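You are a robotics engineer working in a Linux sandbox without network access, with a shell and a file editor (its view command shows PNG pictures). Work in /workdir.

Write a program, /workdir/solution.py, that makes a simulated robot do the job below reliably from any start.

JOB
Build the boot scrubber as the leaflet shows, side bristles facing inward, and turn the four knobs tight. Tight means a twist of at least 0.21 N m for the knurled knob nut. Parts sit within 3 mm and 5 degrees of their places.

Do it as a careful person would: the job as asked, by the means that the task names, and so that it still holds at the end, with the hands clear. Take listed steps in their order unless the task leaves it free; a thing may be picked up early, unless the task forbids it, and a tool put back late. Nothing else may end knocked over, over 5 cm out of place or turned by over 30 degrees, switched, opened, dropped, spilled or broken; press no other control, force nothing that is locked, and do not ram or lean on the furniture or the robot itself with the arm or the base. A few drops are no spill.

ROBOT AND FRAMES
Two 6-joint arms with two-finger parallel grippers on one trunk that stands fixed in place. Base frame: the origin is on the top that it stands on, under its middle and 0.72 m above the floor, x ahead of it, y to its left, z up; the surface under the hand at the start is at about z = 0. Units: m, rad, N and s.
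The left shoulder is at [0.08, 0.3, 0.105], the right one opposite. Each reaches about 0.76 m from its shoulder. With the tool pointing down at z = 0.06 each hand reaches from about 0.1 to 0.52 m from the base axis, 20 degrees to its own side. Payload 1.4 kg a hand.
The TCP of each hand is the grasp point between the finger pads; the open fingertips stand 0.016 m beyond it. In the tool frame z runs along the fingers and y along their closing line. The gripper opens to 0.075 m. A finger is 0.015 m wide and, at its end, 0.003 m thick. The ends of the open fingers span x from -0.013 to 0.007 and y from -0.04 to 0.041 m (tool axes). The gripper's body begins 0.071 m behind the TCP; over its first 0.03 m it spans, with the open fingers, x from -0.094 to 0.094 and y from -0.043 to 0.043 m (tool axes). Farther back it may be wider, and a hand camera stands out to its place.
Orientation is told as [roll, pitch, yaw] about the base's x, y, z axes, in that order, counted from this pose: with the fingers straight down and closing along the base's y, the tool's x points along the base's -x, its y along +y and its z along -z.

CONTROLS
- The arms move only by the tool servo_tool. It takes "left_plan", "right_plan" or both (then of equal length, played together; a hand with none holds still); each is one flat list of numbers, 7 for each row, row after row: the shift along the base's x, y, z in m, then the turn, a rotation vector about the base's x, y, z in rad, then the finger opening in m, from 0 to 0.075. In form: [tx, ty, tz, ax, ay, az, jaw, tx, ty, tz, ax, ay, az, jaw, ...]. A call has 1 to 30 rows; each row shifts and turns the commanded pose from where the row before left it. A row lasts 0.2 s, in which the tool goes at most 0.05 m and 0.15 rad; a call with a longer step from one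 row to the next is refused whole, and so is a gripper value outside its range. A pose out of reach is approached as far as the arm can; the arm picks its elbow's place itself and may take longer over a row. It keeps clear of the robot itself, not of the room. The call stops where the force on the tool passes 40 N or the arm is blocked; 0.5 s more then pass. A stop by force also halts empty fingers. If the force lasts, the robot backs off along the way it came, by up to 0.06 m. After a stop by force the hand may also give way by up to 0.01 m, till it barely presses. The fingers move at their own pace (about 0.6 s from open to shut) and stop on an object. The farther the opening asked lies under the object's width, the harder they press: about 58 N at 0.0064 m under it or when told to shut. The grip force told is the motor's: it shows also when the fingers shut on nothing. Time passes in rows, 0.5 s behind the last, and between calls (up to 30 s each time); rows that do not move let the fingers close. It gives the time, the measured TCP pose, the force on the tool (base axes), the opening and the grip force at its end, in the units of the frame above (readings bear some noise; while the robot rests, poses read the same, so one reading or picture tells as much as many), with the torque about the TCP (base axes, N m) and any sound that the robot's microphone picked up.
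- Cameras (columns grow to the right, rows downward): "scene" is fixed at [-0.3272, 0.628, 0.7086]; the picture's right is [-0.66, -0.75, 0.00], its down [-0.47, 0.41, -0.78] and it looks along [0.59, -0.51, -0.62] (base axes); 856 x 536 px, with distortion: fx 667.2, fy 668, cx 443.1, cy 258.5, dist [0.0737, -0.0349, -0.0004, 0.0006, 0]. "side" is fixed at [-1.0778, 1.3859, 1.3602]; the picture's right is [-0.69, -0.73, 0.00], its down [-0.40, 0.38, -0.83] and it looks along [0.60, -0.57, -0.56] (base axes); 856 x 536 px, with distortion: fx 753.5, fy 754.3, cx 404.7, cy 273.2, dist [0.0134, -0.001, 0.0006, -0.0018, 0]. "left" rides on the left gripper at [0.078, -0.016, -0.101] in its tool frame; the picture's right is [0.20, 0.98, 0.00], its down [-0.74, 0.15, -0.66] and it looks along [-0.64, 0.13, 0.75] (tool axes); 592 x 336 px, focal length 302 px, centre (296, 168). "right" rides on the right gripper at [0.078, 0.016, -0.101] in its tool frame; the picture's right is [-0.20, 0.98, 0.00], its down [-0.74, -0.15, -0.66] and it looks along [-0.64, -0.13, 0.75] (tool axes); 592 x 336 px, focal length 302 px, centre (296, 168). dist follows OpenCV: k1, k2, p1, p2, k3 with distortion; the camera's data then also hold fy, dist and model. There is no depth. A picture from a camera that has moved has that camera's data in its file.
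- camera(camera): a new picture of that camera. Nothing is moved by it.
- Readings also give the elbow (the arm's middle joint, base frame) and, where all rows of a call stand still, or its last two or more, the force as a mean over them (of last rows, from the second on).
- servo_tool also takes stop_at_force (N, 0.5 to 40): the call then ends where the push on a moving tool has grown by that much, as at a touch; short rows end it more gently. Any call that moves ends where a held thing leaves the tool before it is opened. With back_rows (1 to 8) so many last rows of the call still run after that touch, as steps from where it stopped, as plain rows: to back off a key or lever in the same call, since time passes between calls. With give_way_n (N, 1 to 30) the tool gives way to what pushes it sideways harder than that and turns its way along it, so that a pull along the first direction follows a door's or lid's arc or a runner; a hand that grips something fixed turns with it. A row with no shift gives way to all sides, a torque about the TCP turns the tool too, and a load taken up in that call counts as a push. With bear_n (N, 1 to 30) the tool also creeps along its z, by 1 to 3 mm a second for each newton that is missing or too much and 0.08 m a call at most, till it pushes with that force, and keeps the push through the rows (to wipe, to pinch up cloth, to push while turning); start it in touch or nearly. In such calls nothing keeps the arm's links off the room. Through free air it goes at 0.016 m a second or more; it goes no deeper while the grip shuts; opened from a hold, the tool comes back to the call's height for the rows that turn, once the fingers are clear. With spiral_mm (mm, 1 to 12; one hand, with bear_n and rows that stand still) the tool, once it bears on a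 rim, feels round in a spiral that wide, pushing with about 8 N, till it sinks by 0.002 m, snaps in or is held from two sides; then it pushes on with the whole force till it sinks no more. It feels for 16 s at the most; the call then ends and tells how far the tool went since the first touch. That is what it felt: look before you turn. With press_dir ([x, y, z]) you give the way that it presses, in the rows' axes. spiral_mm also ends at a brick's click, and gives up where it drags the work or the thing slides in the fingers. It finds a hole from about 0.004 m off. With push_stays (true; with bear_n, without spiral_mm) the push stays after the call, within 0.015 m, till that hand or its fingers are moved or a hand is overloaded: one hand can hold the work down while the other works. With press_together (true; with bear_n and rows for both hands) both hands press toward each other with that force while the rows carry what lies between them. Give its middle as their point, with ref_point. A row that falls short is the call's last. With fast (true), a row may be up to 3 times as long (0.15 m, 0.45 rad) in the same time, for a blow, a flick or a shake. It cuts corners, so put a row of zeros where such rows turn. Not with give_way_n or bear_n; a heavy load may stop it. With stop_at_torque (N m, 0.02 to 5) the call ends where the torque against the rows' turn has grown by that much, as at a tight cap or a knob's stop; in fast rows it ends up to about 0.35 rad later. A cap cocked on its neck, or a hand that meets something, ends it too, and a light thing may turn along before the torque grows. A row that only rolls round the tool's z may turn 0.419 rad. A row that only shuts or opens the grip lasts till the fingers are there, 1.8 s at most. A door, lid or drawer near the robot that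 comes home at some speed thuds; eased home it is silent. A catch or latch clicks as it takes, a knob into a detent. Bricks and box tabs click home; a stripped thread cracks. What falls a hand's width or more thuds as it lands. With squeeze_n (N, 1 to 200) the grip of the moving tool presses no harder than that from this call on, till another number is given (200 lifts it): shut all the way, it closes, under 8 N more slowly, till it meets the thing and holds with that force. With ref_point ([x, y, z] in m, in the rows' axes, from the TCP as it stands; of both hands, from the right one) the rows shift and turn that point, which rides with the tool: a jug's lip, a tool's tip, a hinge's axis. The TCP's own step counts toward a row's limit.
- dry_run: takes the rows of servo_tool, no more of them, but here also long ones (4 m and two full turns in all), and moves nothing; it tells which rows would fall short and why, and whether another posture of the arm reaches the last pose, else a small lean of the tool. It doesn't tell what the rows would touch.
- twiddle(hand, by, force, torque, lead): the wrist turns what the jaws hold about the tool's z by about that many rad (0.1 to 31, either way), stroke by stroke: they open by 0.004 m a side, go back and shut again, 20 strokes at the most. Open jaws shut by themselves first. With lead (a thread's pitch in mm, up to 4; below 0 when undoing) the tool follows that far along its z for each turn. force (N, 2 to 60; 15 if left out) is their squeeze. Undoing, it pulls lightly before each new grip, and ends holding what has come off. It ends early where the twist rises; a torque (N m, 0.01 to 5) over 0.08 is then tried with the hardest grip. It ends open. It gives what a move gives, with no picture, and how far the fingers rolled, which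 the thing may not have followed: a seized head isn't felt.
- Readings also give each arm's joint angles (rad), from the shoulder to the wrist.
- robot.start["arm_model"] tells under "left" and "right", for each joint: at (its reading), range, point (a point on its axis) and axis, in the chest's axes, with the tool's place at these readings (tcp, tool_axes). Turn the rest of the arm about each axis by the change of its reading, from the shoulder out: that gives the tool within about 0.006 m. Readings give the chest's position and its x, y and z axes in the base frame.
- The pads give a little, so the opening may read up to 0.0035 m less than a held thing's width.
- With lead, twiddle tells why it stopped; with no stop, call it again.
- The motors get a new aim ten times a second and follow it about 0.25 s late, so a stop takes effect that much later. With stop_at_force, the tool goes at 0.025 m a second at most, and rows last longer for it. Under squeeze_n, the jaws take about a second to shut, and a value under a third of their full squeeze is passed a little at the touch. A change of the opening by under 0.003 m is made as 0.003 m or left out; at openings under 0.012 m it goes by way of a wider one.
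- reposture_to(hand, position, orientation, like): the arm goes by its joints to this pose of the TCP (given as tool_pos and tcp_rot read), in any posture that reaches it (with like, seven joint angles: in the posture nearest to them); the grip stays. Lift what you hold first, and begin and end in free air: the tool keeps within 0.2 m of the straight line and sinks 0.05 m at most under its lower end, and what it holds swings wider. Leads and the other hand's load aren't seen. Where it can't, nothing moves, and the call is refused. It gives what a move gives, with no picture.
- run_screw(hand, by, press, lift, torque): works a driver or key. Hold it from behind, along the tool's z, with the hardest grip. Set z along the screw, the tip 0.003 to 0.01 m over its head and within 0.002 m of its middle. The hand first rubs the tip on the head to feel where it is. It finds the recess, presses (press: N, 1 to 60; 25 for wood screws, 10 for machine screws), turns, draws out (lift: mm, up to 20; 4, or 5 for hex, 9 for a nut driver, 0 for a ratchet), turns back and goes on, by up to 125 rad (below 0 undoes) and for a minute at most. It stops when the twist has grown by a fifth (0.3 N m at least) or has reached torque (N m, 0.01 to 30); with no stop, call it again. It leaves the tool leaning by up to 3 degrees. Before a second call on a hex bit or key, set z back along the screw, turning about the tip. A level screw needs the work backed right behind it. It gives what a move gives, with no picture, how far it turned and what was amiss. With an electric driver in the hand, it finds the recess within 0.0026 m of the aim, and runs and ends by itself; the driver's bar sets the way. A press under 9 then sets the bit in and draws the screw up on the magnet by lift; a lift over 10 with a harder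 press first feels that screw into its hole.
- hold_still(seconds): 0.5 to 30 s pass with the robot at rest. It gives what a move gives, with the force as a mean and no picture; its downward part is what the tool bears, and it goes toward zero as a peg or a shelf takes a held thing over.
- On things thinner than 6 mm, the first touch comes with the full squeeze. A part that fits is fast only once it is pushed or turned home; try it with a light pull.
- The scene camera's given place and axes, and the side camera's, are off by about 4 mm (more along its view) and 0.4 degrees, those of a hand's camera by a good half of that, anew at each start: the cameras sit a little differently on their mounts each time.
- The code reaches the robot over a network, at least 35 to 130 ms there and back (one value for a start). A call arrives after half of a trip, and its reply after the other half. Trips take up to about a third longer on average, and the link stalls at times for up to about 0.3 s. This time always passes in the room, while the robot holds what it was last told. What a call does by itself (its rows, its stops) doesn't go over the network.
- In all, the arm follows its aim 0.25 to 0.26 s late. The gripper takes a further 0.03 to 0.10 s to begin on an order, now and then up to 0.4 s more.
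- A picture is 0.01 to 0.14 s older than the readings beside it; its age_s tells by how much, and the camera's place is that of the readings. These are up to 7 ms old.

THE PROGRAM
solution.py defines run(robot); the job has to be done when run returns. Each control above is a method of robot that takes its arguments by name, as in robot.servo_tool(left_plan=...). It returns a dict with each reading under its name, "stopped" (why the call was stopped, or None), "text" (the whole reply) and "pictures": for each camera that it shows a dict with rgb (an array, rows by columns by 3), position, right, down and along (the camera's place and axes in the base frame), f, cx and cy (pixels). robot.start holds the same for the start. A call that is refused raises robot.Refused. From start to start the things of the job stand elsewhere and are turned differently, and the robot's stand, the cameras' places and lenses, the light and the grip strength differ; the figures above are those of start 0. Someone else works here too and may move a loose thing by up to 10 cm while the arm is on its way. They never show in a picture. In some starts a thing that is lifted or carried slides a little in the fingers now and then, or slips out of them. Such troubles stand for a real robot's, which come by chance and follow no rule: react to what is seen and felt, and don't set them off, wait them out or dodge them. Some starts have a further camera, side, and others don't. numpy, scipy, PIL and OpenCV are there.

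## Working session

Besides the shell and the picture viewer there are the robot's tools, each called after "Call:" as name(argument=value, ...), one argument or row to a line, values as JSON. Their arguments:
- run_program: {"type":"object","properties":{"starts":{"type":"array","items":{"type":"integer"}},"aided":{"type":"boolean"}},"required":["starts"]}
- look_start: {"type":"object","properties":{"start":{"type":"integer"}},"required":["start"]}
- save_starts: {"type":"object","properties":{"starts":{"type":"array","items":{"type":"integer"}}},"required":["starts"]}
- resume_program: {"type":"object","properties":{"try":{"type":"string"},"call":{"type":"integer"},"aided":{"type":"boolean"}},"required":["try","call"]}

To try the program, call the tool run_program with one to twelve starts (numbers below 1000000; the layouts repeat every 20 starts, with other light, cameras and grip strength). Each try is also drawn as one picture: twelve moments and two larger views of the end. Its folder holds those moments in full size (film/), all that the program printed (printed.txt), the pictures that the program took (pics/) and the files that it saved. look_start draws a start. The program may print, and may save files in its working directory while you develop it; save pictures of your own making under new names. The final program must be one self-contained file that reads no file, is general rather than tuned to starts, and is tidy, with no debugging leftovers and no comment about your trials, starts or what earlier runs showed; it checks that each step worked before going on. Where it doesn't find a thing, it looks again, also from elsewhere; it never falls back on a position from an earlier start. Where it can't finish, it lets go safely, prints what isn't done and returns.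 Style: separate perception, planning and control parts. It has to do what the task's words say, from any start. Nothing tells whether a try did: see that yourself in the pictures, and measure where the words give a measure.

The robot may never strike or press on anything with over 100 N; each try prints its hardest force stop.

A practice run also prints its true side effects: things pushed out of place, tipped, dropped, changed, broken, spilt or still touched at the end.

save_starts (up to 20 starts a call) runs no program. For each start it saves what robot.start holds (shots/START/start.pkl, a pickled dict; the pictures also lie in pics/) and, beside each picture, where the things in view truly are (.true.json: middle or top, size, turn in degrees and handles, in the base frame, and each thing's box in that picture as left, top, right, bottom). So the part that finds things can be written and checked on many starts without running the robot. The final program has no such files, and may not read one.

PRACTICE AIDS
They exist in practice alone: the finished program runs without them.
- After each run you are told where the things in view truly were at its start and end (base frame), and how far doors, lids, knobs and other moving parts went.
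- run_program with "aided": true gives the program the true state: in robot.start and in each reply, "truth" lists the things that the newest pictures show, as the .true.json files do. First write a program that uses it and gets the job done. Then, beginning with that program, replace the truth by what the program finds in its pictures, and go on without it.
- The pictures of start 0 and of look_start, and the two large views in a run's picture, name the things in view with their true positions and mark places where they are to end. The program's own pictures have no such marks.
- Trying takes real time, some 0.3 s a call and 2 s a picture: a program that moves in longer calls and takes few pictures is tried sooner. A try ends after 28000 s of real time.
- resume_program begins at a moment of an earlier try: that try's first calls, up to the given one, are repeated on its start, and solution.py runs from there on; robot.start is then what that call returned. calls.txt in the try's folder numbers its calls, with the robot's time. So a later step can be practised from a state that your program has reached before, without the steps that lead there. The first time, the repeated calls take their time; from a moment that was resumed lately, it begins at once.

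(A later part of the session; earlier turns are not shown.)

```bash
cd /workdir; cat src/i_scout.py dev/harness.py
```

```text
# =============================================================================
# Control: keeping track of the things on the bench
# =============================================================================

class Scene:
    """What is known of the things on the bench."""

    def __init__(self, feet):
        self.fixtures = [(MAST, np.eye(4)), (WALLS, np.eye(4)), *[(ARM_FOOT, shift(*foot[:2])) for foot in feet]]
        self.base, self.leaflet = None, None
        self.parts, self.vacant, self.phantoms = [], [], []

    def bodies(self, *without):
        standing = [(BASE, self.base), (LEAFLET, self.leaflet)] if self.base is not None else []
        return self.fixtures + standing + [part.body for part in self.parts if part not in without]

    def terrain(self, *without):
        return Terrain(self.bodies(*without))

    def loose(self, kind):
        return [part for part in self.parts if part.kind is kind and not part.fitted]

    def open_seats(self, kind):
        taken = [part.middle for part in self.parts if part.kind is kind and part.fitted]
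        seats = [self.base @ seat for seat in kind.seats]
        return [seat for seat in seats if all(np.linalg.norm(carry(seat, kind.shape.middle) - at) > 0.02 for at in taken)]

    def missing(self):
        counts = {kind: len(kind.seats) - sum(part.kind is kind for part in self.parts) for kind in KINDS}
        return {kind: count for kind, count in counts.items() if count > 0}


class Scout:
    """Finds the base and the parts, and lets one arm at a time work."""

    SIGHTINGS = 8
    PARKING_ANGLE = 0.45

    def __init__(self, link, arms):
        self.link, self.arms = link, arms
        self.scene = Scene([arm.calibration.chain.foot for arm in arms])
        self.parked = set()
        self.samples = {arm: arm.look() for arm in arms}
        x, y = np.meshgrid(*[np.arange(low + 0.03, high - 0.03, 0.025) for low, high in BENCH.T])
        self.grid = np.c_[x.ravel(), y.ravel(), np.full(x.size, 0.02)]
        self.interest = np.zeros(len(self.grid))    # in each point of the grid

    def park(self, arm):
        if arm not in self.parked:
            foot = arm.calibration.chain.foot
            pose = turn_about(foot, UP * np.sign(foot[1]) * self.PARKING_ANGLE) @ arm.calibration.tool(arm.reach.high)
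            arm.travel(pose, self.scene.terrain())
            self.parked.add(arm)

    def use(self, arm):
        for other in self.arms:
            if other is not arm:
                self.park(other)
        self.parked.discard(arm)
        return arm

    def visit(self, arm, lookout, terrain):
        """The view from a lookout with the fingers open, or None if the arm doesn't get there."""
        arm.jaw = OPEN
        try:
            self.use(arm).travel(arm.reach.lookouts[lookout], terrain, 0.028)
        except Setback as setback:
            print(setback)
            return None
        return arm.look()

    # ---- the base

    def guess_base(self):
        """Poses that the base may have, as the scene camera shows it."""
        picture = self.link.picture("scene")
        chart = Chart([View(picture, camera_pose(picture))], np.array([[0, -0.35], [0.62, 0.45]]))
        return [pose for _, pose in chart.peaks(BASE, np.eye(4), np.arange(-90, 90, 3) * DEG, GREEN, 3)]

    def calibrate(self, arm):
        """Looks at the base from all round to learn the arm's errors, and tells whether that worked."""
        calibration, reach, base = arm.calibration, arm.reach, self.scene.base
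        terrain, joints = self.scene.terrain(), calibration.solve(reach.lookouts)[0]
        shares = np.minimum(reach.sights(carry(base, BASE.points[::12]), self.samples[arm]).mean(1), 0.45)
        misses = 0
        while len(calibration.sightings) < self.SIGHTINGS and misses < 4 + len(calibration.sightings):
            early = len(calibration.sightings) < 2
            merits = shares + 0.2 * reach.random.random(len(shares)) - early * (reach.lookouts[:, 2, 3] < 0.19)
            lookout = max(reach.best_lookouts(merits, terrain, 0.03, 60), key=lambda i: (
                calibration.lesson(joints[i], reach.lookouts[i] @ arm.mount, base) - 0.06 * reach.effort(arm.joints, joints[i])))
            view = self.visit(arm, lookout, terrain)
            fit = view and self.sight_base(view, calibration.doubt(arm.joints, view.pose, base), 75 if early else 45)
            note('sight', arm.side, fit and (round(fit.support, 2), round(fit.amount), to_twist(inverse(base) @ fit.pose) / SC))  #DBG
            if fit and fit.support > 0.73 and fit.amount > 100:
                calibration.record(arm.joints, view.pose, fit)
                calibration.learn(base)
            else:
                misses += 1
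                shares[lookout] = -1
        return len(calibration.sightings) >= self.SIGHTINGS - 2

    def sight_base(self, view, doubt, reach):
        base = self.scene.base
        fits = [fit_shape(BASE, start, doubt + spread(2, 0.5), [view], widths=(6, 4, 3, 2, 1.3, 1, 1), expected=base)
                for start in [base, *snap(view, BASE, base, reach, 3)]]
        return max(fits, key=lambda fit: fit.support)

    def find_base(self):
        """Finds the base, and calibrates the arms against it."""
        scene = self.scene
        for arm in self.arms:
            arm.go(shift(z=0.05) @ turn_about(arm.pose[:3, 3], -0.3 * Y_AXIS) @ arm.pose)
            self.park(arm)
        for guess in itertools.chain.from_iterable(self.guess_base() for _ in range(2)):
            note('guess', guess[:3, 3] / MM, heading(guess) / DEG)  #DBG
            scene.base = scene.leaflet = guess
            if all(self.calibrate(arm) for arm in self.arms):
                break
            for arm in self.arms:
                arm.calibration.forget()
        else:
            raise Failure("the scrubber's base wasn't found")
        calibrations = [arm.calibration for arm in self.arms]
        read = np.mean([calibration.chain.foot for calibration in calibrations], 0) * [1, 1, 0]
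        true = np.mean([carry(calibration.seat, calibration.chain.foot) for calibration in calibrations], 0)
        stand = level(*true[:2], 0, np.mean([calibration.yaw for calibration in calibrations])) @ frame(-read)
        scene.base = scene.leaflet = inverse(stand) @ scene.base
        for calibration in calibrations:
            calibration.learn(scene.base)
            note('cal', calibration.values / np.r_[[DEG] * 9, SC, SC])  #DBG
        note('base', scene.base[:3, 3] / MM, heading(scene.base) / DEG)  #DBG
        aside = np.abs(carry(inverse(scene.base), self.grid)[:, 1]) > 0.12
        self.interest = 1.0 * (aside & (self.grid[:, 0] > 0.1) & (self.grid[:, 0] < 0.57))

    def base_in(self, arm, view, *without):
        """The motion that takes what a view shows to where it truly is, as told by the base in that view."""
        base = self.scene.base
        doubt = 4 * arm.calibration.sensitivity(arm.joints, view.pose, base)[1] + spread(1, 0.12)
        bodies = [part.body for part in self.scene.parts if part not in without]
        fit = fit_shape(BASE, base, doubt, [view], bodies, widths=(4, 3, 2, 1.3, 1, 1))
        note('   base', round(fit.support, 2), round(fit.amount), to_twist(inverse(base) @ fit.pose) / SC)  #DBG
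        return base @ inverse(fit.pose) if fit.support > 0.45 else np.eye(4)

    # ---- loose parts

    def sweep(self, arm, mine):
        """Views that between them show what is of interest among some points of the grid."""
        reach, terrain, views = arm.reach, self.scene.terrain(), []
        sights, joints = reach.sights(self.grid[mine], self.samples[arm]), arm.calibration.solve(reach.lookouts)[0]
        for _ in range(int(np.clip(self.interest[mine].sum() / 40, 3, 8))):
            gains = sights @ self.interest[mine] * (1 - 0.008 * reach.effort(arm.joints, joints))
            lookout = reach.best_lookouts(gains * reach.random.uniform(0.95, 1, len(gains)), terrain, 0.03)[0]
            view = self.visit(arm, lookout, terrain)
            self.interest[mine] *= 1 - 0.6 * sights[lookout]
            views += [view] if view else []
        return views

    def search(self):
        """Looks for the missing parts wherever there is interest."""
        scene, finds = self.scene, []
        distances = [np.linalg.norm(self.grid - arm.calibration.chain.foot, axis=1) for arm in self.arms]
        fixed = Terrain([*scene.fixtures, (LEAFLET, scene.leaflet)]).room(np.array([*map(frame, self.grid)]), np.zeros((1, 3))) <= 0
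        self.interest[fixed | (np.min(distances, 0) > 0.6) | (np.min(distances, 0) < 0.07)] = 0
        for arm, distance in sorted(zip(self.arms, distances), key=lambda pair: pair[0] in self.parked):
            mine = (distance == np.min(distances, 0)) & (self.interest > 0.2)
            views = self.sweep(arm, mine) if self.interest[mine].sum() > 12 else []
            if views:
                area = np.array([self.grid[mine].min(0) - 0.07, self.grid[mine].max(0) + 0.07])[:, :2]
                chart = Chart(views, area)
                solid = [body for body in scene.bodies() if body[0] is not BASE] + [(BASE, scene.base)]
                for kind, count in scene.missing().items():
                    fits = spot(kind, chart, solid, count)
                    solid += [(kind.shape, fit.pose) for fit in fits[:count] if fit.merit > SURE]
                    finds += [(fit.merit / (1 + overlaps(kind.shape, fit.pose, scene.phantoms)), kind, fit) for fit in fits]
        for merit, kind, fit in sorted(finds, key=lambda find: -find[0]):
            wanted = kind in scene.missing() and merit > LIKELY and not overlaps(kind.shape, fit.pose, scene.bodies())
            if wanted:
                scene.parts.append(Part(kind, settled(kind, fit.pose)))
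            note('find' if wanted else 'skip', kind.name, round(merit, 2), round(fit.support, 2), describe(Part(kind, fit.pose)))  #DBG

    def find_missing(self, rounds):
        """Searches till no part is missing, from the second round on all over the bench."""
        for attempt in range(rounds):
            if self.scene.missing():
                self.interest += 0.5 * (attempt > 0 or self.interest.max() < 0.5)
                self.search()
        self.interest *= 0.3

    def lose(self, part):
        """Forgets a part that isn't where it was thought to be, and raises the interest around there."""
        self.scene.parts.remove(part)
        self.interest += np.clip(2 - np.linalg.norm((self.grid - part.middle)[:, :2], axis=1) / (0.08 + part.kind.shape.box.max() / 2), 0, 1)

    def confirm(self, arm, part, view):
        """Fits a loose part anew to a view, and tells whether it is there."""
        prior = spread_about(frame(part.middle), part.pose, (4, 4, 2.5), (2, 2, 4))
        fit = locate(part.kind, part.pose, prior, [view], self.scene.bodies(part))
        note('confirm', part.kind.name, round(fit.support, 2), round(fit.amount), (carry(fit.pose, part.kind.shape.middle) - part.middle) / MM, rotation_vector(fit.pose[:3, :3] @ part.pose[:3, :3].T) / DEG)  #DBG
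        if fit.support > 0.45:
            part.pose = fit.pose
        return fit.support > 0.45

    def check_around(self, arm, target):
        """Makes sure that the part under the hand and its neighbours are still where they were."""
        view, gone = arm.look(), []
        for part in list(self.scene.parts):
            shown = outline(view, part.kind.shape, part.pose, self.scene.bodies(part)).weights.sum()
            near = part.kind.shape.distance(carry(inverse(part.pose), target.middle[None]))[0] < 0.08
            if (part is target or near and not part.fitted and shown > 30) and not self.confirm(arm, part, view):
                self.lose(part)
                gone.append(part.kind.name)
        if gone:
            raise Setback(f"not where it was seen: {', '.join(gone)}")



# ---- development harness (not part of the final program) ----
import pickle, time, traceback, os, glob, json
np.set_printoptions(linewidth=200, suppress=True, precision=1)
SC = np.array([MM] * 3 + [DEG] * 3)
def note(*a):
    with open('notes.txt', 'a') as f: print(f'[{REC.n:4d} {REC.clock:6.1f} {time.process_time():4.0f}]', *a, file=f)
def describe(p):
    return f"{p.kind.name} {p.middle / MM} yaw {heading(p.pose) / DEG:.0f} tilt {np.arccos(np.clip(p.pose[2, 2], -1, 1)) / DEG:.0f}"
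def jt(a):
    tool, pts, axes = a.calibration.chain.forward(a.joints)
    F, M = a.reading('wrist_force'), a.reading('wrist_torque')
    return np.round(((M + np.cross(tool[:3, 3] - pts, F)) * axes).sum(1), 2).tolist()
def strip(r):
    r = dict(r)
    if 'pictures' in r: r['pictures'] = {c: {k: v for k, v in P.items() if k != 'rgb'} for c, P in r['pictures'].items()}
    return r
class Recorder:
    def __init__(s, robot, start=None, n=0):
        global REC
        REC = s; s.robot = robot; s.start = start or robot.start; s.Refused = robot.Refused; s.n = n; s.clock = 0
        s.f = open('rec.pkl', 'wb'); pickle.dump(('start', {}, strip(s.start)), s.f)
        for i in range(n): pickle.dump(('skipped', {}, {}), s.f)
        s.f.flush()
    def __getattr__(s, name):
        def call(**kw):
            s.n += 1
            try: r = getattr(s.robot, name)(**kw)
            except s.Refused as e:
                pickle.dump((name, kw, dict(refused=str(e))), s.f); s.f.flush(); note('REFUSED', e); raise
            s.clock = r.get('clock', s.clock)
            extra = [l for l in r['text'].split('\n') if l and not l.startswith(('left', 'right', 'clock', 'chest', 'head pan'))] if name != 'camera' else ''
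            if extra: note('TEXT', extra)
            pickle.dump((name, kw, strip(r)), s.f); s.f.flush()
            return r
        return call
def state_of(b):
    sc = b.scene
    return dict(n=REC.n, readings=strip(b.link.readings), base=sc.base, leaflet=sc.leaflet, vacant=sc.vacant, interest=b.scout.interest,
                parts=[(KINDS.index(p.kind), p.pose, p.fitted, p.staged, p in b.tight) for p in sc.parts],
                arms=[(a.calibration.values, a.calibration.covariance, a.calibration.sightings, a.aim, a.jaw, a in b.scout.parked) for a in b.arms])
def restore(b, S):
    sc = b.scene; sc.base, sc.leaflet, sc.vacant, b.scout.interest = S['base'], S['leaflet'], S['vacant'], S['interest']
    b.link.readings = S['readings']
    for k, pose, fitted, staged, tight in S['parts']:
        sc.parts.append(Part(KINDS[k], pose, fitted, staged)); b.tight += [sc.parts[-1]] * tight
    for a, (v, c, s, aim, jaw, parked) in zip(b.arms, S['arms']):
        a.calibration.values, a.calibration.covariance, a.calibration.sightings, a.aim, a.jaw = v, c, s, aim, jaw
        if parked: b.scout.parked.add(a)
def checkpoint(b):
    os.makedirs('ck', exist_ok=True); pickle.dump(state_of(b), open(f'ck/{REC.n}.pkl', 'wb')); note('checkpoint', REC.n)
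    if os.path.exists('/workdir/dev/STOP'): raise SystemExit
_run, _Builder = run, Builder
def run(robot):
    global Builder
    try:
        if robot.start.get('clock', 0) > 0 or 'clock' not in robot.start:
            src, n = open('/workdir/dev/RESUME').read().split(); src = glob.glob(f'/workdir/runs/{src}*')[0]
            start = pickle.load(open(src + '/start.pkl', 'rb')); rec = Recorder(robot, start, int(n))
            real = Link.picture; Link.picture = lambda s, c: start['pictures'][c]
            b = _Builder(rec); Link.picture = real
            restore(b, pickle.load(open(f'{src}/ck/{n}.pkl', 'rb'))); Builder = lambda robot: b
        else:
            rec = Recorder(robot)
        pickle.dump(rec.start, open('start.pkl', 'wb'))
        _run(rec); note('END')
    except BaseException:
        note('CRASH', traceback.format_exc())
```

```bash
cd /workdir; cat src/j_build.py
```

```text
# =============================================================================
# Control: the job
# =============================================================================

class Builder:
    """Takes the parts and fits them, checking each step."""

    ATTEMPTS = 12           # legs and setbacks for one seat
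    GRIP = 50               # N
    CLEARANCE = 3.5 * MM    # under a part while it is lined up
    PECK = 10 * MM
    PECK_OFFSETS = [(0, 0), (0, 0), *[(r * np.cos(a), r * np.sin(a)) for r in (1.3, 2.4) for a in np.arange(6) * 2.094 + (np.arange(6) > 2) * 1.047]]

    def __init__(self, robot):
        self.link = Link(robot)
        self.arms = [Arm(self.link, side) for side in ("left", "right")]
        self.scout = Scout(self.link, self.arms)
        self.scene = self.scout.scene
        self.tight = []     # the knobs that are

    def arm_of(self, reach):
        return self.scout.use(next(arm for arm in self.arms if arm.reach is reach))

    # ---- a part in the hand

    def pick(self, arm, part, grasp, stop):
        part.pose = stop.pose
        hold, planned = inverse(stop.pose) @ stop.tool, part.middle
        arm.jaw = min(grasp.width + 2 * TAKE_GAP, OPEN)
        arm.travel(arm.reach.hover(stop.tool, 0.04, 0.07), self.scene.terrain())
        self.scout.check_around(arm, part)
        arm.go(drawn_back(part.pose @ hold, 0.024))
        self.scout.check_around(arm, part)
        tool = part.pose @ hold
        if np.linalg.norm(part.middle - planned) > 0.012 or arm.calibration.solve(tool)[1] < 0:
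            part.pose = settled(part.kind, part.pose)
            raise Setback(f"the {part.kind.name} has moved")
        arm.go(drawn_back(tool, 0.02), tool, step=0.012, touching=True)
        note('down', to_twist(inverse(tool) @ arm.pose) / SC)  #DBG
        if gap(arm.pose, tool)[0] > 5 * MM:
            raise Setback(f"the fingers didn't get round the {part.kind.name}")
        arm.grip(0, squeeze_n=self.GRIP)
        note('shut', arm.opening / MM, grasp.width / MM)  #DBG
        arm.load, arm.held = part, inverse(grasp.pose)
        if part.kind in (SOLE, BLUE_SIDE) and abs(carry(stop.pose, part.kind.shape.corners)[:, 2].min() - BOARD_TOP) < 1 * MM:
            self.scene.vacant += [part.middle[:2]] * all(np.linalg.norm(part.middle[:2] - at) > 0.03 for at in self.scene.vacant)
        arm.go(arm.reach.hover(tool, 0.04, 0.06), step=0.02)
        self.feel(arm, grasp.width)
        self.see_load(arm, arm.look(), 2.0)

    def feel(self, arm, width):
        if not width - 7 * MM < arm.opening < width + 4 * MM:
            raise Setback(f"the {arm.load.kind.name} isn't in the fingers as it should be")

    def see_load(self, arm, view, doubt=1.0):
        """Measures how the part lies in the fingers."""
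        part, tool = arm.load, arm.pose
        prior = spread_about(np.eye(4), arm.held, doubt * np.array([1.5, 0.7, 1.5]), doubt * np.array([0.8, 2, 0.8]))
        fit = locate(part.kind, tool @ arm.held, prior, [view], self.scene.bodies(part))
        if fit.support < 0.55:
            fit = max(fit, locate(part.kind, tool @ arm.held, 9 * prior, [view], self.scene.bodies(part), 25), key=lambda fit: fit.support)
        note('  load', part.kind.name, round(fit.support, 2), round(fit.amount), to_twist(inverse(tool) @ fit.pose @ inverse(arm.held)) / SC)  #DBG
        if fit.support < 0.4:
            raise Setback(f"the {part.kind.name} doesn't show in the fingers")
        part.pose, arm.held = fit.pose, inverse(tool) @ fit.pose
        view.riders.append(part.body)

    def measure(self, arm):
        """The motion from where the held part seems to be to where it is, and that true pose."""
        view = arm.look()
        self.see_load(arm, view)
        correction = self.scout.base_in(arm, view, arm.load)
        return correction, correction @ arm.load.pose

    def release(self, arm):
        part = arm.load
        part.pose = arm.pose @ arm.held
        arm.grip(arm.opening + 2 * RELEASE_GAP + 1.5 * MM)
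        arm.load = None
        return part

    def set_down(self, arm, stop):
        arm.travel(arm.reach.hover(stop.tool, 0.04, 0.06), self.scene.terrain(arm.load))
        self.see_load(arm, arm.look())
        tool = stop.pose @ inverse(arm.held)
        arm.settle(shift(z=0.008) @ tool, step=0.02)
        arm.go(tool, step=0.004, touching=True)
        part = self.release(arm)
        arm.go(drawn_back(tool, 0.02), arm.reach.hover(tool, 0.04, 0.06), step=0.02)
        part.pose = toppled(part.kind, stop.pose)
        if not self.scout.confirm(arm, part, arm.look()):
            self.scout.lose(part)
            raise Setback(f"the {part.kind.name} didn't stay where it was set down")
        part.pose = settled(part.kind, part.pose)

    # ---- fitting

    def line_up(self, arm, target, tolerance):
        """Brings the held part to a pose over the base. Gives the tool's pose for that, and the correction of `measure`."""
        kind = arm.load.kind
        marks = kind.holes if len(kind.holes) else kind.shape.box
        for attempt in range(5):
            correction, pose = self.measure(arm)
            goal = inverse(correction) @ target @ inverse(arm.held)
            misses = carry(pose, marks) - carry(target, marks)
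            note('  line', (misses[[0, -1]] / MM).round(1).tolist(), rotation_vector(pose[:3, :3] @ target[:3, :3].T) / DEG)  #DBG
            if np.linalg.norm(misses[:, :2], axis=1).max() < tolerance and np.abs(misses[:, 2]).max() < 2 * MM:
                break
            arm.settle(goal, step=0.02)
        return goal, correction

    def enter(self, arm, stop):
        """Gets the held part started on its studs or between its ribs. Gives the motion that corrects the tool's poses."""
        kind = arm.load.kind
        entry = shift(z=kind.entry - stop.pose[2, 3]) @ stop.pose
        least, depth = (0.012, self.PECK) if len(kind.holes) else (0.035, entry[2, 3] - stop.pose[2, 3] + 1 * MM)
        depth, enough = (7 * MM, 1.5 * MM) if kind is NUT else (depth, depth / 2)
        arm.travel(arm.reach.hover(entry @ inverse(arm.held), least, 0.05), self.scene.terrain(arm.load))
        correction, _ = self.measure(arm)
        arm.settle(inverse(correction) @ shift(z=self.CLEARANCE) @ entry @ inverse(arm.held), step=0.02)
        for offset in self.PECK_OFFSETS:
            target = shift(*np.multiply(offset, MM), self.CLEARANCE) @ entry
            goal, correction = self.line_up(arm, target, (0.6 if kind.phases else 0.9) * MM)
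            arm.go(shift(z=-self.CLEARANCE - depth) @ goal, step=0.004, touching=True)
            felt = carry(correction @ arm.pose @ arm.held, kind.holes if len(kind.holes) else np.zeros((1, 3)))  #DBG
            pose = self.measure(arm)[1]
            reached = kind.entry - carry(pose, kind.holes if len(kind.holes) else np.zeros((1, 3)))[:, 2].max()
            note('peck', kind.name, np.round(offset, 1), 'seen', round(reached / MM, 1), 'felt', (kind.entry - felt[:, 2]) / MM, 'at', (pose[:2, 3] - entry[:2, 3]) / MM)  #DBG
            if reached > enough:
                return correction
            arm.go(shift(z=2 * MM) @ goal, step=0.008)
        raise Setback(f"the {kind.name} doesn't go on")

    def fit_on(self, arm, stop):
        correction = self.enter(arm, stop)
        tool = inverse(correction) @ stop.pose @ inverse(arm.held)
        arm.go(tool, step=0.012, touching=True)
        note('seat', to_twist(inverse(tool) @ arm.pose) / SC)  #DBG
        if (arm.pose - tool)[2, 3] > 8 * MM:
            raise Setback(f"the {arm.load.kind.name} sticks on its way down")
        part = self.release(arm)
        part.pose = shift(z=stop.seat[2, 3] - stop.pose[2, 3]) @ stop.pose
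        arm.go(shift(z=0.015) @ tool, step=0.012, touching=True)
        view = arm.look()
        arm.go(shift(z=part.kind.entry - stop.pose[2, 3] + (0.012 if len(part.kind.holes) else 0.05)) @ tool, step=0.025, touching=True)
        self.verify(arm, part, view)

    def verify(self, arm, part, view):
        """Makes sure that a part lies at the seat that it was let go over."""
        view.pose = self.scout.base_in(arm, view) @ view.pose
        prior = spread_about(frame(part.middle), part.pose, (1.5, 1.5, 4), (2, 2, 1))
        fit = locate(part.kind, part.pose, prior, [view], self.scene.bodies(part))
        distance, angle = gap(fit.pose, part.pose)
        note('VERIFY', part.kind.name, round(fit.support, 2), round(fit.amount), (fit.pose - part.pose)[:3, 3] / MM, round(angle / DEG, 1))  #DBG
        if fit.support < 0.4:
            self.scout.lose(part)
            raise Setback(f"the {part.kind.name} doesn't show on its seat")
        if distance > 3 * MM or angle > 5 * DEG:
            part.pose = fit.pose
            raise Setback(f"the {part.kind.name} isn't down on its seat")
        part.fitted = True

    # ---- knobs

    def swing(self, arm, tool, axis, angle, rise=0.0, **options):
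        """Turns the tool about the upright through a point, and gives the pose that it is sent to."""
        poses = [shift(z=rise * share) @ turn_about(axis, UP * angle * share) @ tool
                 for share in np.linspace(0, 1, int(abs(angle) / 0.15) + 2)[1:]]
        stop = arm.move(*poses, **options)
        return poses[-1], stop

    def start_knob(self, arm, stop):
        """Turns the held knob onto its thread, and lets go of it once it holds against a pull."""
        for _ in range(3):
            correction = self.enter(arm, stop)
            free = inverse(correction) @ stop.pose @ inverse(arm.held)
            axis = (free @ arm.held)[:3, 3]
            tool, _ = self.swing(arm, shift(z=-7 * MM) @ free, axis, -FIRST_TURN, touching=True)
            arm.go(shift(z=13 * MM) @ tool, step=0.004, touching=True)
            height = self.measure(arm)[1][2, 3] - NUT.entry
            note('pull', height / MM, (arm.pose @ arm.held)[2, 3] / MM)  #DBG
            if height < 0:
                arm.go(shift(z=4 * MM) @ tool, step=0.004, touching=True)
                part = self.release(arm)
                part.pose, part.fitted = frame([*stop.seat[:2, 3], NUT.entry - 3.5 * MM]), True
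                arm.grip(KNOB_OPENING)
                arm.go(arm.reach.hover(arm.pose, 0.015, 0.04), step=0.02)
                return
            arm.go(arm.reach.hover(arm.pose, 0.008, 0.02), step=0.01)
        raise Setback("the knob doesn't take the thread")

    def see_knob(self, arm, knob):
        """Where the hand's camera has a knob on its stud, in terms of the arm's own poses."""
        view = arm.look()
        fit = locate(NUT, knob.pose, spread((2, 2, 2), (0.7, 0.7, 0)), [view], self.scene.bodies(knob))
        true = self.scout.base_in(arm, view) @ fit.pose
        note('knob', round(fit.support, 2), round(fit.amount), (fit.pose - knob.pose)[:3, 3] / MM, 'true', true[:3, 3] / MM)  #DBG
        if fit.support < 0.4:
            knob.fitted = False
            self.scout.lose(knob)
            raise Setback("the knob isn't on its stud")
        knob.pose = shift(z=true[2, 3] - knob.pose[2, 3]) @ knob.pose
        return fit.pose[:3, 3]

    def tighten(self, knob):
        seat = frame([*knob.pose[:2, 3], NUT.seats[0][2, 3]])
        stroke = longest_stroke([arm.reach for arm in self.arms], seat, self.scene.terrain(knob))
        if stroke is None:
            raise Failure("a knob is out of reach")
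        arm = self.arm_of(stroke.reach)
        note('stroke', arm.side, NUT.grasps.index(stroke.grasp), stroke.first / DEG, stroke.angle / DEG)  #DBG
        arm.jaw = KNOB_OPENING
        axis = knob.pose[:3, 3]
        arm.travel(arm.reach.hover(level(*axis, stroke.first) @ stroke.grasp.pose, 0.018, 0.04), self.scene.terrain())
        for count in range(int(16 * 2 * np.pi / stroke.angle)):
            if count % 4 == 0:
                axis = self.see_knob(arm, knob)
            tool = level(*axis, stroke.first) @ stroke.grasp.pose
            arm.settle(tool, step=0.015)
            arm.grip(0, squeeze_n=self.TURNING_GRIP)
            fall = PITCH * stroke.angle / (2 * np.pi)
            end, stop = self.swing(arm, tool, axis, -stroke.angle, -fall, touching=True, stop_at_torque=self.TORQUE)
            lag = rotation_vector(arm.pose[:3, :3] @ end[:3, :3].T)
            note('turn', count, stop, 'lag', lag / DEG, 'off', (arm.pose @ inverse(stroke.grasp.pose))[:3, 3] / MM - axis / MM, 'M', arm.reading('wrist_torque'), 'jt', jt(arm), 'open', arm.opening / MM)  #DBG
            arm.grip(KNOB_OPENING)
            if stop:
                self.see_knob(arm, knob)
                if knob.pose[2, 3] < seat[2, 3] + 2 * MM:
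                    self.tight.append(knob)
                    arm.go(arm.reach.hover(arm.pose, 0.018, 0.04), step=0.02)
                    return
            turned = stroke.angle - lag[2]
            axis = axis - UP * PITCH * turned / (2 * np.pi)
            knob.pose = shift(z=-PITCH * turned / (2 * np.pi)) @ knob.pose
            self.swing(arm, level(*axis, stroke.first - turned) @ stroke.grasp.pose, axis, turned)
        raise Setback("the knob doesn't get tight")

    TURNING_GRIP, TORQUE = 30, 0.4

    # ---- the whole

    def advance(self, kind):
        """Takes a part of a kind, and fits it or sets it down where it can be taken better."""
        scene = self.scene
        if scene.missing() and (self.scout.interest.max() > 0.5 or not scene.loose(kind)):
            self.scout.find_missing(2 if scene.loose(kind) else 3)
        loose = scene.loose(kind)
        if not loose:
            raise Failure(f"no further {kind.name} was found")
        staged = [part for part in loose if part.staged]
        transfer = Transfer(kind, scene.open_seats(kind), scene.terrain(*staged), scene.vacant)
        choice = transfer.choose([arm.reach for arm in self.arms], loose, [scene.terrain(part) for part in loose])
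        if choice is None:
            for part in loose:
                self.scout.lose(part)
            raise Setback(f"no way was found to take a {kind.name} to its seat")
        part, reach, grasp, stop = choice
        arm = self.arm_of(reach)
        note('PICK', arm.side, describe(part), 'grasp', kind.grasps.index(grasp), 'cost', round(transfer.cost, 1), round(stop.cost, 1))  #DBG
        self.pick(arm, part, grasp, stop)
        transfer.terrain = scene.terrain(part)
        stop = transfer.destination(reach, Grasp(inverse(arm.held), grasp.width, precise=grasp.precise))
        if np.isinf(stop.cost):
            raise Setback(f"the {kind.name} can't be brought anywhere as it is held")
        note('TO', stop.seat is not None, stop.pose[:3, 3] / MM, round(stop.cost, 1))  #DBG
        if stop.seat is None:
            self.set_down(arm, stop)
            part.staged = True
        elif kind is NUT:
            self.start_knob(arm, stop)
        else:
            self.fit_on(arm, stop)

    def recover(self):
        """Frees the hands after a setback."""
        for arm in self.arms:
            if arm in self.scout.parked:
                continue
            if arm.load:
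                part = arm.load
                arm.move(arm.reach.hover(arm.pose, 0.01, 0.06), step=0.02)
                part.pose = arm.pose @ arm.held
                if arm.opening > 1.5 * MM:
                    transfer = Transfer(part.kind, self.scene.open_seats(part.kind), self.scene.terrain(part), self.scene.vacant)
                    stop = transfer.nearest_stage(arm.reach, Grasp(inverse(arm.held), arm.opening))
                    arm.travel(arm.reach.hover(stop.tool, 0.04, 0.06), transfer.terrain)
                    arm.move(shift(z=2 * MM) @ stop.tool, step=0.012, touching=True)
                self.release(arm)
                self.scout.lose(part)
            arm.move(arm.reach.hover(arm.pose, 0.01, 0.06), step=0.02)

    def loose_knobs(self):
        return [part for part in self.scene.parts if part.kind is NUT and part.fitted and part not in self.tight]

    def build(self):
        if self.scene.base is None:  #DBG
            self.scout.find_base(); checkpoint(self)  #DBG
        if not self.scene.parts:  #DBG
            self.scout.find_missing(3)  #DBG
        #REL self.scout.find_base()
        #REL self.scout.find_missing(3)
        for kind in KINDS:
            for _ in range(self.ATTEMPTS * len(kind.seats)):
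                checkpoint(self)  #DBG
                try:
                    if self.loose_knobs():
                        self.tighten(self.loose_knobs()[0])
                    elif self.scene.open_seats(kind):
                        self.advance(kind)
                    else:
                        break
                except Setback as setback:
                    print(f"{setback}; trying again")
                    note('SETBACK', setback)  #DBG
                    self.recover()
            else:
                raise Failure(f"the {kind.name}s couldn't all be fitted")
        for arm in self.arms:
            self.scout.park(arm)


def run(robot):
    builder = Builder(robot)
    try:
        builder.build()
        print("The boot scrubber is built and its four knobs are tight.")
    except Failure as failure:
        print(f"Not done: {failure}.")
```

View /workdir/start0/pics/000_scene.png

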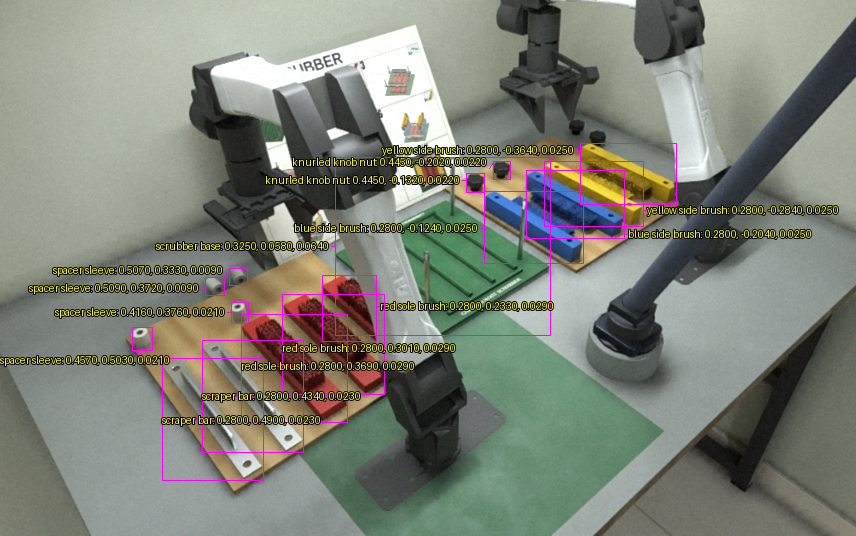

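```bash
cd /workdir; cat dev/rec.py dev/core.py dev/lay.py; ls runs/012_start3 runs/012_start3/ck; cd runs/012_start3; grep -v "travel\|checkpoint\|  load\|   base\|  line\|confirm\|skip\| down \|shut" notes.txt | head -120 | cut -c1-220
```

```text
from core import *
import glob,os
def rundir(r): return r if os.path.isdir(r) else glob.glob(f'/workdir/runs/{r}*')[0]
def calls(run):
    run=rundir(run); out=[]
    with open(run+'/rec.pkl','rb') as f:
        while True:
            try: out.append(pickle.load(f))
            except EOFError: break
    files=sorted(glob.glob(run+'/pics/*.png'),key=lambda x:int(os.path.basename(x).split('_')[0])); files=[x for x in files if not os.path.basename(x).startswith('000')]; k=0
    for i,(n,kw,r) in enumerate(out):
        for c,P in r.get('pictures',{}).items():
            if i==0: P['file']=f'{run}/pics/000_{c}.png'
            elif k<len(files): P['file']=files[k]; k+=1
    return out
def pic(P): return dict(P,rgb=cv2.imread(P['file'])[:,:,::-1])
def pics(run): return [(i,pic(P)) for i,(n,kw,r) in enumerate(calls(run)) if i for P in r.get('pictures',{}).values()]
if __name__=='__main__':
    P=pics(sys.argv[1]); a=sys.argv[2:]
    if len(a)==1 and '-' in a[0]: lo,hi=map(int,a[0].split('-')); P=[p for p in P if lo<=p[0]<=hi]
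    elif a: P=[p for p in P if str(p[0]) in a]
    print([i for i,_ in P]); sheet([bgr(p,i) for i,p in P],3 if len(P)<=9 else 4,'/workdir/v/a.png',1 if len(P)<=9 else .7)
def show(run,lo,hi):
    C=calls(run)
    for i in range(lo,min(hi+1,len(C))):
        n,kw,r=C[i]
        if n=='camera' or 'refused' in r: print(i,n,kw if n=='camera' else r); continue
        h='left' if 'left_plan' in kw or kw.get('hand')=='left' else 'right'
        pl=np.array(kw.get(h+'_plan',[0]*7)).reshape(-1,7)
        extra=[l for l in r['text'].split('\n') if not l.startswith(('left','right','clock','chest','head pan'))]
        print(i,h[0],len(pl),np.round(pl[:,:3].sum(0)/MM,1),np.round(pl[:,3:6].sum(0)/DEG,1),round(pl[-1,6],4),{k:v for k,v in kw.items() if 'plan' not in k} or '','->',np.array(r[h+'_tool_pos'])/MM,np.round(np.array(r[h+'_tcp_rot'])/DEG,1),r[h+'_wrist_force'],r[h+'_wrist_torque'],r[h+'_opening'],r['clock'],extra or '')
import glob,sys
sys.path.insert(0,'/workdir/dev')
for f in sorted(glob.glob('/workdir/src/[a-y]_*.py')): exec(compile(open(f).read(),f,'exec'))
from vw import sheet,bgr,load
import pickle,time
np.set_printoptions(linewidth=200,suppress=True,precision=3)
def camT(P): return frame(P['position'],Rotation.from_matrix(np.array([P['right'],P['down'],P['along']]).T).as_matrix())
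def toolT(r,h): return frame(r[h+'_tool_pos'],Rotation.from_euler('xyz',r[h+'_tcp_rot']).as_matrix()@TOOL_DOWN)
def overlay(view,items,S=2,bodies=(),gamma=1,crop=None,txt=None):
    im=np.clip(255*(view.image[:,:,::-1]/255)**gamma,0,255).astype(np.uint8); im=cv2.resize(im,None,fx=S,fy=S,interpolation=cv2.INTER_CUBIC)
    for k,(shape,pose) in enumerate(items):
        ln=outline(view,shape,pose,list(bodies)+[b for j,b in enumerate(items) if j!=k])
        if not len(ln.points): continue
        off,cl=find_edges(view,ln,1)
        for p,o,c in zip(ln.pixels,off,cl): cv2.circle(im,tuple(np.round(((p+.5)*S-.5)*16).astype(int)),14,(0,255,0) if (abs(o)<1 and c>.3) else (255,0,255),-1,cv2.LINE_AA,4)
    if crop is not None: im=im[int(crop[1]*S):int(crop[3]*S),int(crop[0]*S):int(crop[2]*S)].copy()
    if txt is not None: cv2.putText(im,str(txt),(3,im.shape[0]-6),0,0.6,(0,255,255),2)
    return im
def wire(im,view,shape,pose,S=1,col=(0,255,255)):
    for so in shape.solids:
        X=carry(pose,so.points); X=X[(X-view.eye)@view.pose[:3,2]>0.01]
        for p in view.project(X):
            if abs(p).max()<3000: cv2.circle(im,tuple(np.round(((p+.5)*S-.5)*16).astype(int)),12,col,-1,cv2.LINE_AA,4)
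    return im
def hand_shape(opening):
    so=[]
    for s in(-1,1):
        i=s*opening/MM/2
        so+=[Solid(rectangle(-72,7,*sorted((i,i+s*25)),-70),rectangle(-7,7,*sorted((i,i+s*3)),16)),Solid(rectangle(-94,7,*sorted((i,i+s*25)),-72),rectangle(-70,6,*sorted((i,i+s*22)),-52))]
    return Shape(*so,block(-94,9,-42,42,-98,-69))
import json,glob,numpy as np
for s in range(20):
    T={}
    for f in glob.glob(f'/workdir/shots/{s}/pics/*.true.json'):
        for t in json.load(open(f))['things']: T[(t['name'],tuple(t['centre']))]=t
    o=[]
    for (n,c),t in sorted(T.items()):
        k={'scrubber base':'B','red sole brush':'R','scraper bar':'I','spacer sleeve':'s','blue side brush':'U','yellow side brush':'Y','knurled knob nut':'k'}.get(n,n)
        std=(k in 'RIUY' and abs(c[0]-(.33 if s==16 else .28))<.002 and t['tilt']==0 and round(t['yaw'])%90==0)
        if k=='B': continue
        if std and k in 'RI': continue
        if k in 'sk': o.append(f"{k}({c[0]*1000:.0f},{c[1]*1000:.0f}{',z%d'%(c[2]*1000) if abs(c[2]-.0215)>.002 else ''}{',t%d y%d'%(t['tilt'],t['yaw']) if t['tilt'] else ''})")
        elif std: o.append(f"{k}({c[1]*1000:.0f},{t['yaw']:.0f})")
        else: o.append(f"{k}({c[0]*1000:.0f},{c[1]*1000:.0f},{c[2]*1000:.0f},y{t['yaw']:.0f},t{t['tilt']})")
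    print(s,' '.join(o))
runs/012_start3:
calls.txt
ck
film
film.png
notes.txt
pics
printed.txt
rec.pkl
solution.py
start.pkl

runs/012_start3/ck:
104.pkl
170.pkl
196.pkl
222.pkl
232.pkl
265.pkl
298.pkl
337.pkl
357.pkl
378.pkl
399.pkl
42.pkl
423.pkl
473.pkl
542.pkl
545.pkl
559.pkl
643.pkl
659.pkl
704.pkl
709.pkl
714.pkl
719.pkl
729.pkl
75.pkl
766.pkl
813.pkl
827.pkl
[   7    7.6    2] guess [330.  56.   0.] 0.0
[   9   12.3    3] sight left (np.float64(0.94), 342, array([-11.7,   3.3,  -4.1,   0.2,   2. ,   0.2]))
[  12   20.6    4] sight left (np.float64(0.84), 336, array([ 3. ,  4.3,  4.6, -0.3, -0.8,  0.5]))
[  14   25.2    5] sight left (np.float64(0.89), 349, array([-3.5, -2.5, -1.9,  0.1,  0.9, -0. ]))
[  17   37.4    7] sight left (np.float64(0.89), 551, array([-1. ,  0.7,  1.5,  0.2,  0.2,  0.3]))
[  19   42.1    8] sight left (np.float64(0.87), 575, array([0.2, 0.7, 0.5, 0. , 0.1, 0.1]))
[  21   46.0    9] sight left (np.float64(0.9), 427, array([-0.3, -0.6,  0.2, -0.3,  0.2, -0. ]))
[  23   51.2   10] sight left (np.float64(0.91), 541, array([ 0.1, -0. ,  0.2,  0.1, -0. ,  0.1]))
[  25   54.6   10] sight left (np.float64(0.9), 538, array([-1.4,  0.2, -0. ,  0.2,  0.1, -0.2]))
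[  28   64.8   12] sight right (np.float64(0.92), 566, array([-7.2,  4.4, -5.5, -0.9,  0.8, -0.6]))
[  30   72.5   14] sight right (np.float64(0.83), 506, array([-1. , -2.5,  3.3,  1.2, -0.2, -0.1]))
[  32   76.3   14] sight right (np.float64(0.85), 343, array([ 0.2, -4.2,  0.5, -0.5,  0.3, -0.3]))
[  34   79.7   15] sight right (np.float64(0.87), 559, array([ 3. , -1.1, -0.1,  0.2, -0.1, -0.1]))
[  36   86.5   16] sight right (np.float64(0.84), 470, array([-0.3, -0.9,  0.1,  0. ,  0. , -0.1]))
[  38   90.5   17] sight right (np.float64(0.91), 642, array([-1.2,  1. ,  0.2,  0.1,  0.5, -0. ]))
[  40   93.8   18] sight right (np.float64(0.86), 548, array([ 0. , -0.3, -0.2, -0.1,  0.4, -0.1]))
[  42   96.9   19] sight right (np.float64(0.93), 406, array([ 0.9, -1.8, -0.3, -0.4, -0.1, -0.3]))
[  42   96.9   19] cal [-0.2 -0.3 -0.6 -0.6 -0.1 -0.4  0.   0.1  0.1 -3.5  0.9 -1.9  0.3 -0.5  0.  -0.3 -0.7  0.8 -0.1  0.3  0.3]
[  42   96.9   19] cal [-0.2  0.3 -0.8  0.8 -1.4 -1.   0.   0.1  0.1  3.5 -0.9 -2.7 -0.3 -0.8 -0.  -2.   2.   1.9 -0.1 -0.   0.1]
[  42   96.9   19] base [325.1  59.2   0. ] 0.07888970056996122
[  75  169.6   54] find yellow side brush 0.57 0.88 yellow side brush [ 281.  -283.6   25.6] yaw -180 tilt 0
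[  75  169.6   54] find blue side brush 0.55 0.86 blue side brush [ 280.4 -122.8   26.5] yaw -180 tilt 1
[  75  169.6   54] find sleeve 0.52 0.86 sleeve [410.4 314.8  23.6] yaw -2 tilt 1
[  75  169.6   54] find red sole brush 0.51 0.78 red sole brush [279.7 233.5  30.3] yaw 0 tilt 2
[  75  169.6   54] find red sole brush 0.49 0.78 red sole brush [279.4 370.1  31.6] yaw -0 tilt 2
[  75  169.6   54] find sleeve 0.48 0.83 sleeve [461.5 487.4  24.3] yaw 0 tilt 0
[  75  169.6   54] find yellow side brush 0.46 0.85 yellow side brush [ 281.4 -364.3   26.2] yaw 0 tilt 1
[  75  169.6   54] find red sole brush 0.46 0.81 red sole brush [279.5 302.2  31.3] yaw -0 tilt 1
[  75  169.6   54] find sleeve 0.45 0.72 sleeve [484.6 339.6  23.1] yaw -0 tilt 1
[  75  169.6   54] find knob 0.45 0.75 knob [ 324.7 -444.2   13.7] yaw 24 tilt 1
[  75  169.6   54] find blue side brush 0.44 0.68 blue side brush [ 280.7 -201.9   26.8] yaw 0 tilt 4
[  75  169.6   54] find sleeve 0.43 0.86 sleeve [415.7 254.5  22.6] yaw -0 tilt 0
[  75  169.6   54] find scraper bar 0.42 0.69 scraper bar [278.8 491.5  27. ] yaw -0 tilt 1
[  75  169.6   54] find scraper bar 0.4 0.68 scraper bar [278.8 435.8  24.5] yaw -0 tilt 1
[  75  169.6   54] find knob 0.34 0.79 knob [ 452.4 -102.5   22.5] yaw -3 tilt 1
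[  75  169.6   54] find knob 0.3 0.82 knob [ 445.9 -200.4   22.4] yaw 0 tilt 1
[  75  169.6   54] find knob 0.26 0.77 knob [ 452.9 -358.    22.5] yaw 16 tilt 2
[  75  169.6   54] PICK left red sole brush [279.7 233.5  30.3] yaw 0 tilt 2 grasp 2 cost 0.2 0.1
[  83  193.6   54] TO True [325.1 109.2  10. ] 0.1
[  98  206.6   55] peck red sole brush [0 0] seen 6.2 felt [6.4] at [-2.1 -0. ]
[  99  207.7   55] seat [ 1.5  1.2 -1.7  0.1 -0.2 -0.2]
[ 103  211.5   55] VERIFY red sole brush 0.99 58 [-0.4 -0.4  4.1] 1.2
[ 104  212.8   55] PICK left red sole brush [325.  108.7  34.1] yaw -0 tilt 1 grasp 3 cost 0.3 0.2
[ 112  220.4   56] TO True [325.1 109.2  10. ] 0.0
[ 132  234.0   56] peck red sole brush [0 0] seen 4.4 felt [4.5] at [ 0.9 -0.3]
[ 149  245.8   57] peck red sole brush [0 0] seen 4.0 felt [4.2] at [1.8 0.2]
[ 165  256.7   57] peck red sole brush [1.3 0. ] seen 4.5 felt [4.4] at [ 1.5 -0.2]
[ 166  257.7   57] seat [-1.4 -0.3 -2.7  0.3 -0.8 -0.2]
[ 170  261.6   58] VERIFY red sole brush 0.99 51 [ 0.  -0.1  2. ] 0.2
[ 170  261.6   58] PICK left red sole brush [279.4 370.1  31.6] yaw -0 tilt 2 grasp 3 cost 0.4 0.3
[ 178  270.8   58] TO True [325.2   9.2  10. ] 0.1
[ 191  283.1   59] peck red sole brush [0 0] seen 5.0 felt [4.8] at [ 0.6 -0.9]
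[ 192  284.2   59] seat [-0.9 -0.7 -2.4  0.1 -0.5 -0.1]
[ 196  288.0   59] VERIFY red sole brush 0.98 50 [-0.1 -0.7  2.1] 0.3
[ 196  288.0   59] PICK left red sole brush [281.2 302.5  30. ] yaw 0 tilt 7 grasp 10 cost 0.9 0.3
[ 204  297.0   59] TO True [325.1  59.2  10. ] 0.6
[ 217  308.1   60] peck red sole brush [0 0] seen 5.3 felt [5.4] at [ 0.5 -1.1]
[ 218  309.1   60] seat [-0.8 -0.9 -2.4  0.1 -0.   0.1]
[ 222  313.0   60] VERIFY red sole brush 0.96 24 [ 0.2 -0.9  0.9] 0.4
[ 222  313.0   60] PICK left scraper bar [278.8 491.5  23. ] yaw -0 tilt 0 grasp 10 cost 1.0 0.3
[ 229  323.3   61] TEXT ['stopped in row 5 (left hand): the held thing left the tool; the commanded pose is now the measured one']
[ 229  323.3   61] SETBACK the left arm was stopped: stopped in row 5 (left hand): the held thing left the tool; the commanded pose is now the measured one
[ 242  340.0   64] find scraper bar 0.44 0.7 scraper bar [273.6 491.7  27.6] yaw -1 tilt 1
[ 242  340.0   65] PICK left scraper bar [273.6 491.7  23. ] yaw -1 tilt 0 grasp 10 cost 1.0 0.2
[ 250  354.3   65] TO True [240.1  59.1  25. ] 0.8
[ 260  364.4   66] peck scraper bar [0 0] seen 10.0 felt [10.6  9.9] at [-0.3  1.1]
[ 261  367.3   66] seat [-0.   0.5 -3.7 -0.4 -0.3  0. ]
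[ 265  371.5   66] VERIFY scraper bar 0.77 127 [ 0.3 -0.3  0.8] 1.4
[ 265  371.5   66] PICK left scraper bar [282.7 434.6  23.3] yaw 0 tilt 1 grasp 12 cost 2.1 0.4
[ 273  381.4   67] TO True [410.1  59.3  45. ] 2.1
[ 292  398.5   67] peck scraper bar [0 0] seen 12.1 felt [12.9 12.8] at [0.4 0. ]
[ 293  400.9   67] seat [-34.5  -0.4 -50.8  -3.8  -4.6   1.9]
[ 293  400.9   67] SETBACK the scraper bar sticks on its way down
[ 311  434.5   72] find scraper bar 0.44 0.68 scraper bar [122.3  -2.1  14.1] yaw 91 tilt 1
[ 312  439.0   73] PICK left scraper bar [122.3  -2.1  14. ] yaw 91 tilt 0 grasp 12 cost 2.0 0.4
[ 320  449.3   73] TO True [410.1  59.3  35. ] 1.5
[ 332  460.5   74] peck scraper bar [0 0] seen 10.5 felt [10.6 11.4] at [-0.4 -0.2]
[ 333  463.1   74] seat [-2.4 -0.7 -2.7 -0.4 -0.2  0.2]
[ 337  467.3   74] VERIFY scraper bar 0.74 112 [-0.1 -0.7  2.2] 0.8
[ 337  467.3   74] PICK left sleeve [410.4 314.8  21.1] yaw -2 tilt 0 grasp 2 cost 1.0 0.1
[ 345  480.5   75] TO True [240.  159.1  38. ] 0.9
[ 352  487.3   75] peck sleeve [0 0] seen 9.8 felt [9.7] at [-0.1 -0.3]
[ 353  489.9   75] seat [ 0.8 -1.  -0.6  0.5 -0.   0.2]
[ 357  494.2   75] VERIFY sleeve 0.96 39 [-0.4 -0.2  2.7] 0.4
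[ 357  494.2   76] PICK left sleeve [416.3 254.5  22.3] yaw -0 tilt 2 grasp 7 cost 1.2 0.3
[ 365  506.6   76] TO True [410.  159.3  38. ] 0.9
[ 373  515.2   77] peck sleeve [0 0] seen 9.0 felt [8.6] at [ 0.3 -0.9]
[ 374  517.9   77] seat [-2.9  0.4 -1.1 -0.2 -0.7 -0.2]
[ 378  522.1   77] VERIFY sleeve 0.81 43 [ 1.4 -0.4  2.5] 0.3
[ 378  522.1   77] PICK left sleeve [485.2 340.3  22.6] yaw -0 tilt 0 grasp 7 cost 1.3 0.4
[ 386  530.8   78] TO True [240.3 -40.9  38. ] 0.9
[ 393  539.5   78] peck sleeve [0 0] seen 7.6 felt [8.6] at [-0.4  0.3]
[ 394  542.2   78] seat [-2.  -0.9 -0.6 -0.  -0.5  0. ]
[ 398  546.4   78] VERIFY sleeve 0.93 50 [-0.5 -0.4  3.4] 0.2
[ 399  548.1   79] PICK left sleeve [461.5 487.4  21.1] yaw 0 tilt 0 grasp 7 cost 1.8 0.4
[ 407  558.8   79] TO True [410.3 -40.7  38. ] 1.3
[ 417  569.4   79] peck sleeve [0 0] seen 5.3 felt [5.4] at [ 0.3 -0.5]
[ 418  572.0   79] seat [-6.9  0.1 -6.6 -0.2 -1.6  0.2]
[ 418  572.0   79] SETBACK the sleeve sticks on its way down
[ 436  608.6   84] find sleeve 0.58 0.81 sleeve [120.    5.6  11.8] yaw 1 tilt 1
[ 436  608.6   84] PICK right sleeve [120.    5.6  12.1] yaw 1 tilt 0 grasp 7 cost 1.4 0.3
[ 444  620.0   85] TO True [410.3 -40.7  38. ] 1.1
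[ 459  632.0   85] peck sleeve [0 0] seen 2.6 felt [3.5] at [3.  2.7]
[ 467  638.4   85] peck sleeve [0 0] seen 8.4 felt [8.3] at [3.1 3. ]
[ 468  641.0   85] seat [-5.7  1.5  0.4 -0.2 -1.   0.4]
[ 472  645.2   86] VERIFY sleeve 0.26 11 [-0.1 -0.4 -3.4] 0.2
[ 472  645.2   86] SETBACK the sleeve doesn't show on its seat
[ 486  666.8   88] find sleeve 0.32 0.63 sleeve [470.5 -73.9   8.3] yaw -101 tilt 92
[ 487  671.5   88] PICK right sleeve [239.8 -41.2  43.5] yaw -60 tilt 0 grasp 15 cost 2.6 1.7
[ 495  682.3   89] TO True [240.3 -40.9  38. ] 0.8
[ 514  698.0   90] peck sleeve [0 0] seen 3.4 felt [3.1] at [3.3 1.9]
[ 521  703.7   91] peck sleeve [0 0] seen 0.2 felt [-0.7] at [1.  2.3]
[ 536  714.0   91] peck sleeve [1.3 0. ] seen 7.7 felt [8.] at [3.8 0.5]
[ 537  716.9   91] seat [-8.3  3.5 -0.5 -0.5 -1.3  0.8]
[ 541  721.2   92] VERIFY sleeve 0.44 19 [ 1.  -2.7  4.6] 1.2
[ 542  723.0   92] PICK right sleeve [241.5 -43.5  44.7] yaw 15 tilt 1 grasp 7 cost 2.7 1.6
[ 544  725.4   92] SETBACK not where it was seen: sleeve
[ 558  747.1   94] find sleeve 0.24 0.95 sleeve [ 472.5 -108.1   11.8] yaw -0 tilt 1
[ 558  747.1  101] SETBACK no way was found to take a sleeve to its seat
[ 572  770.8  103] find sleeve 0.29 0.61 sleeve [470.3 -72.5   7.6] yaw 158 tilt 90
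```

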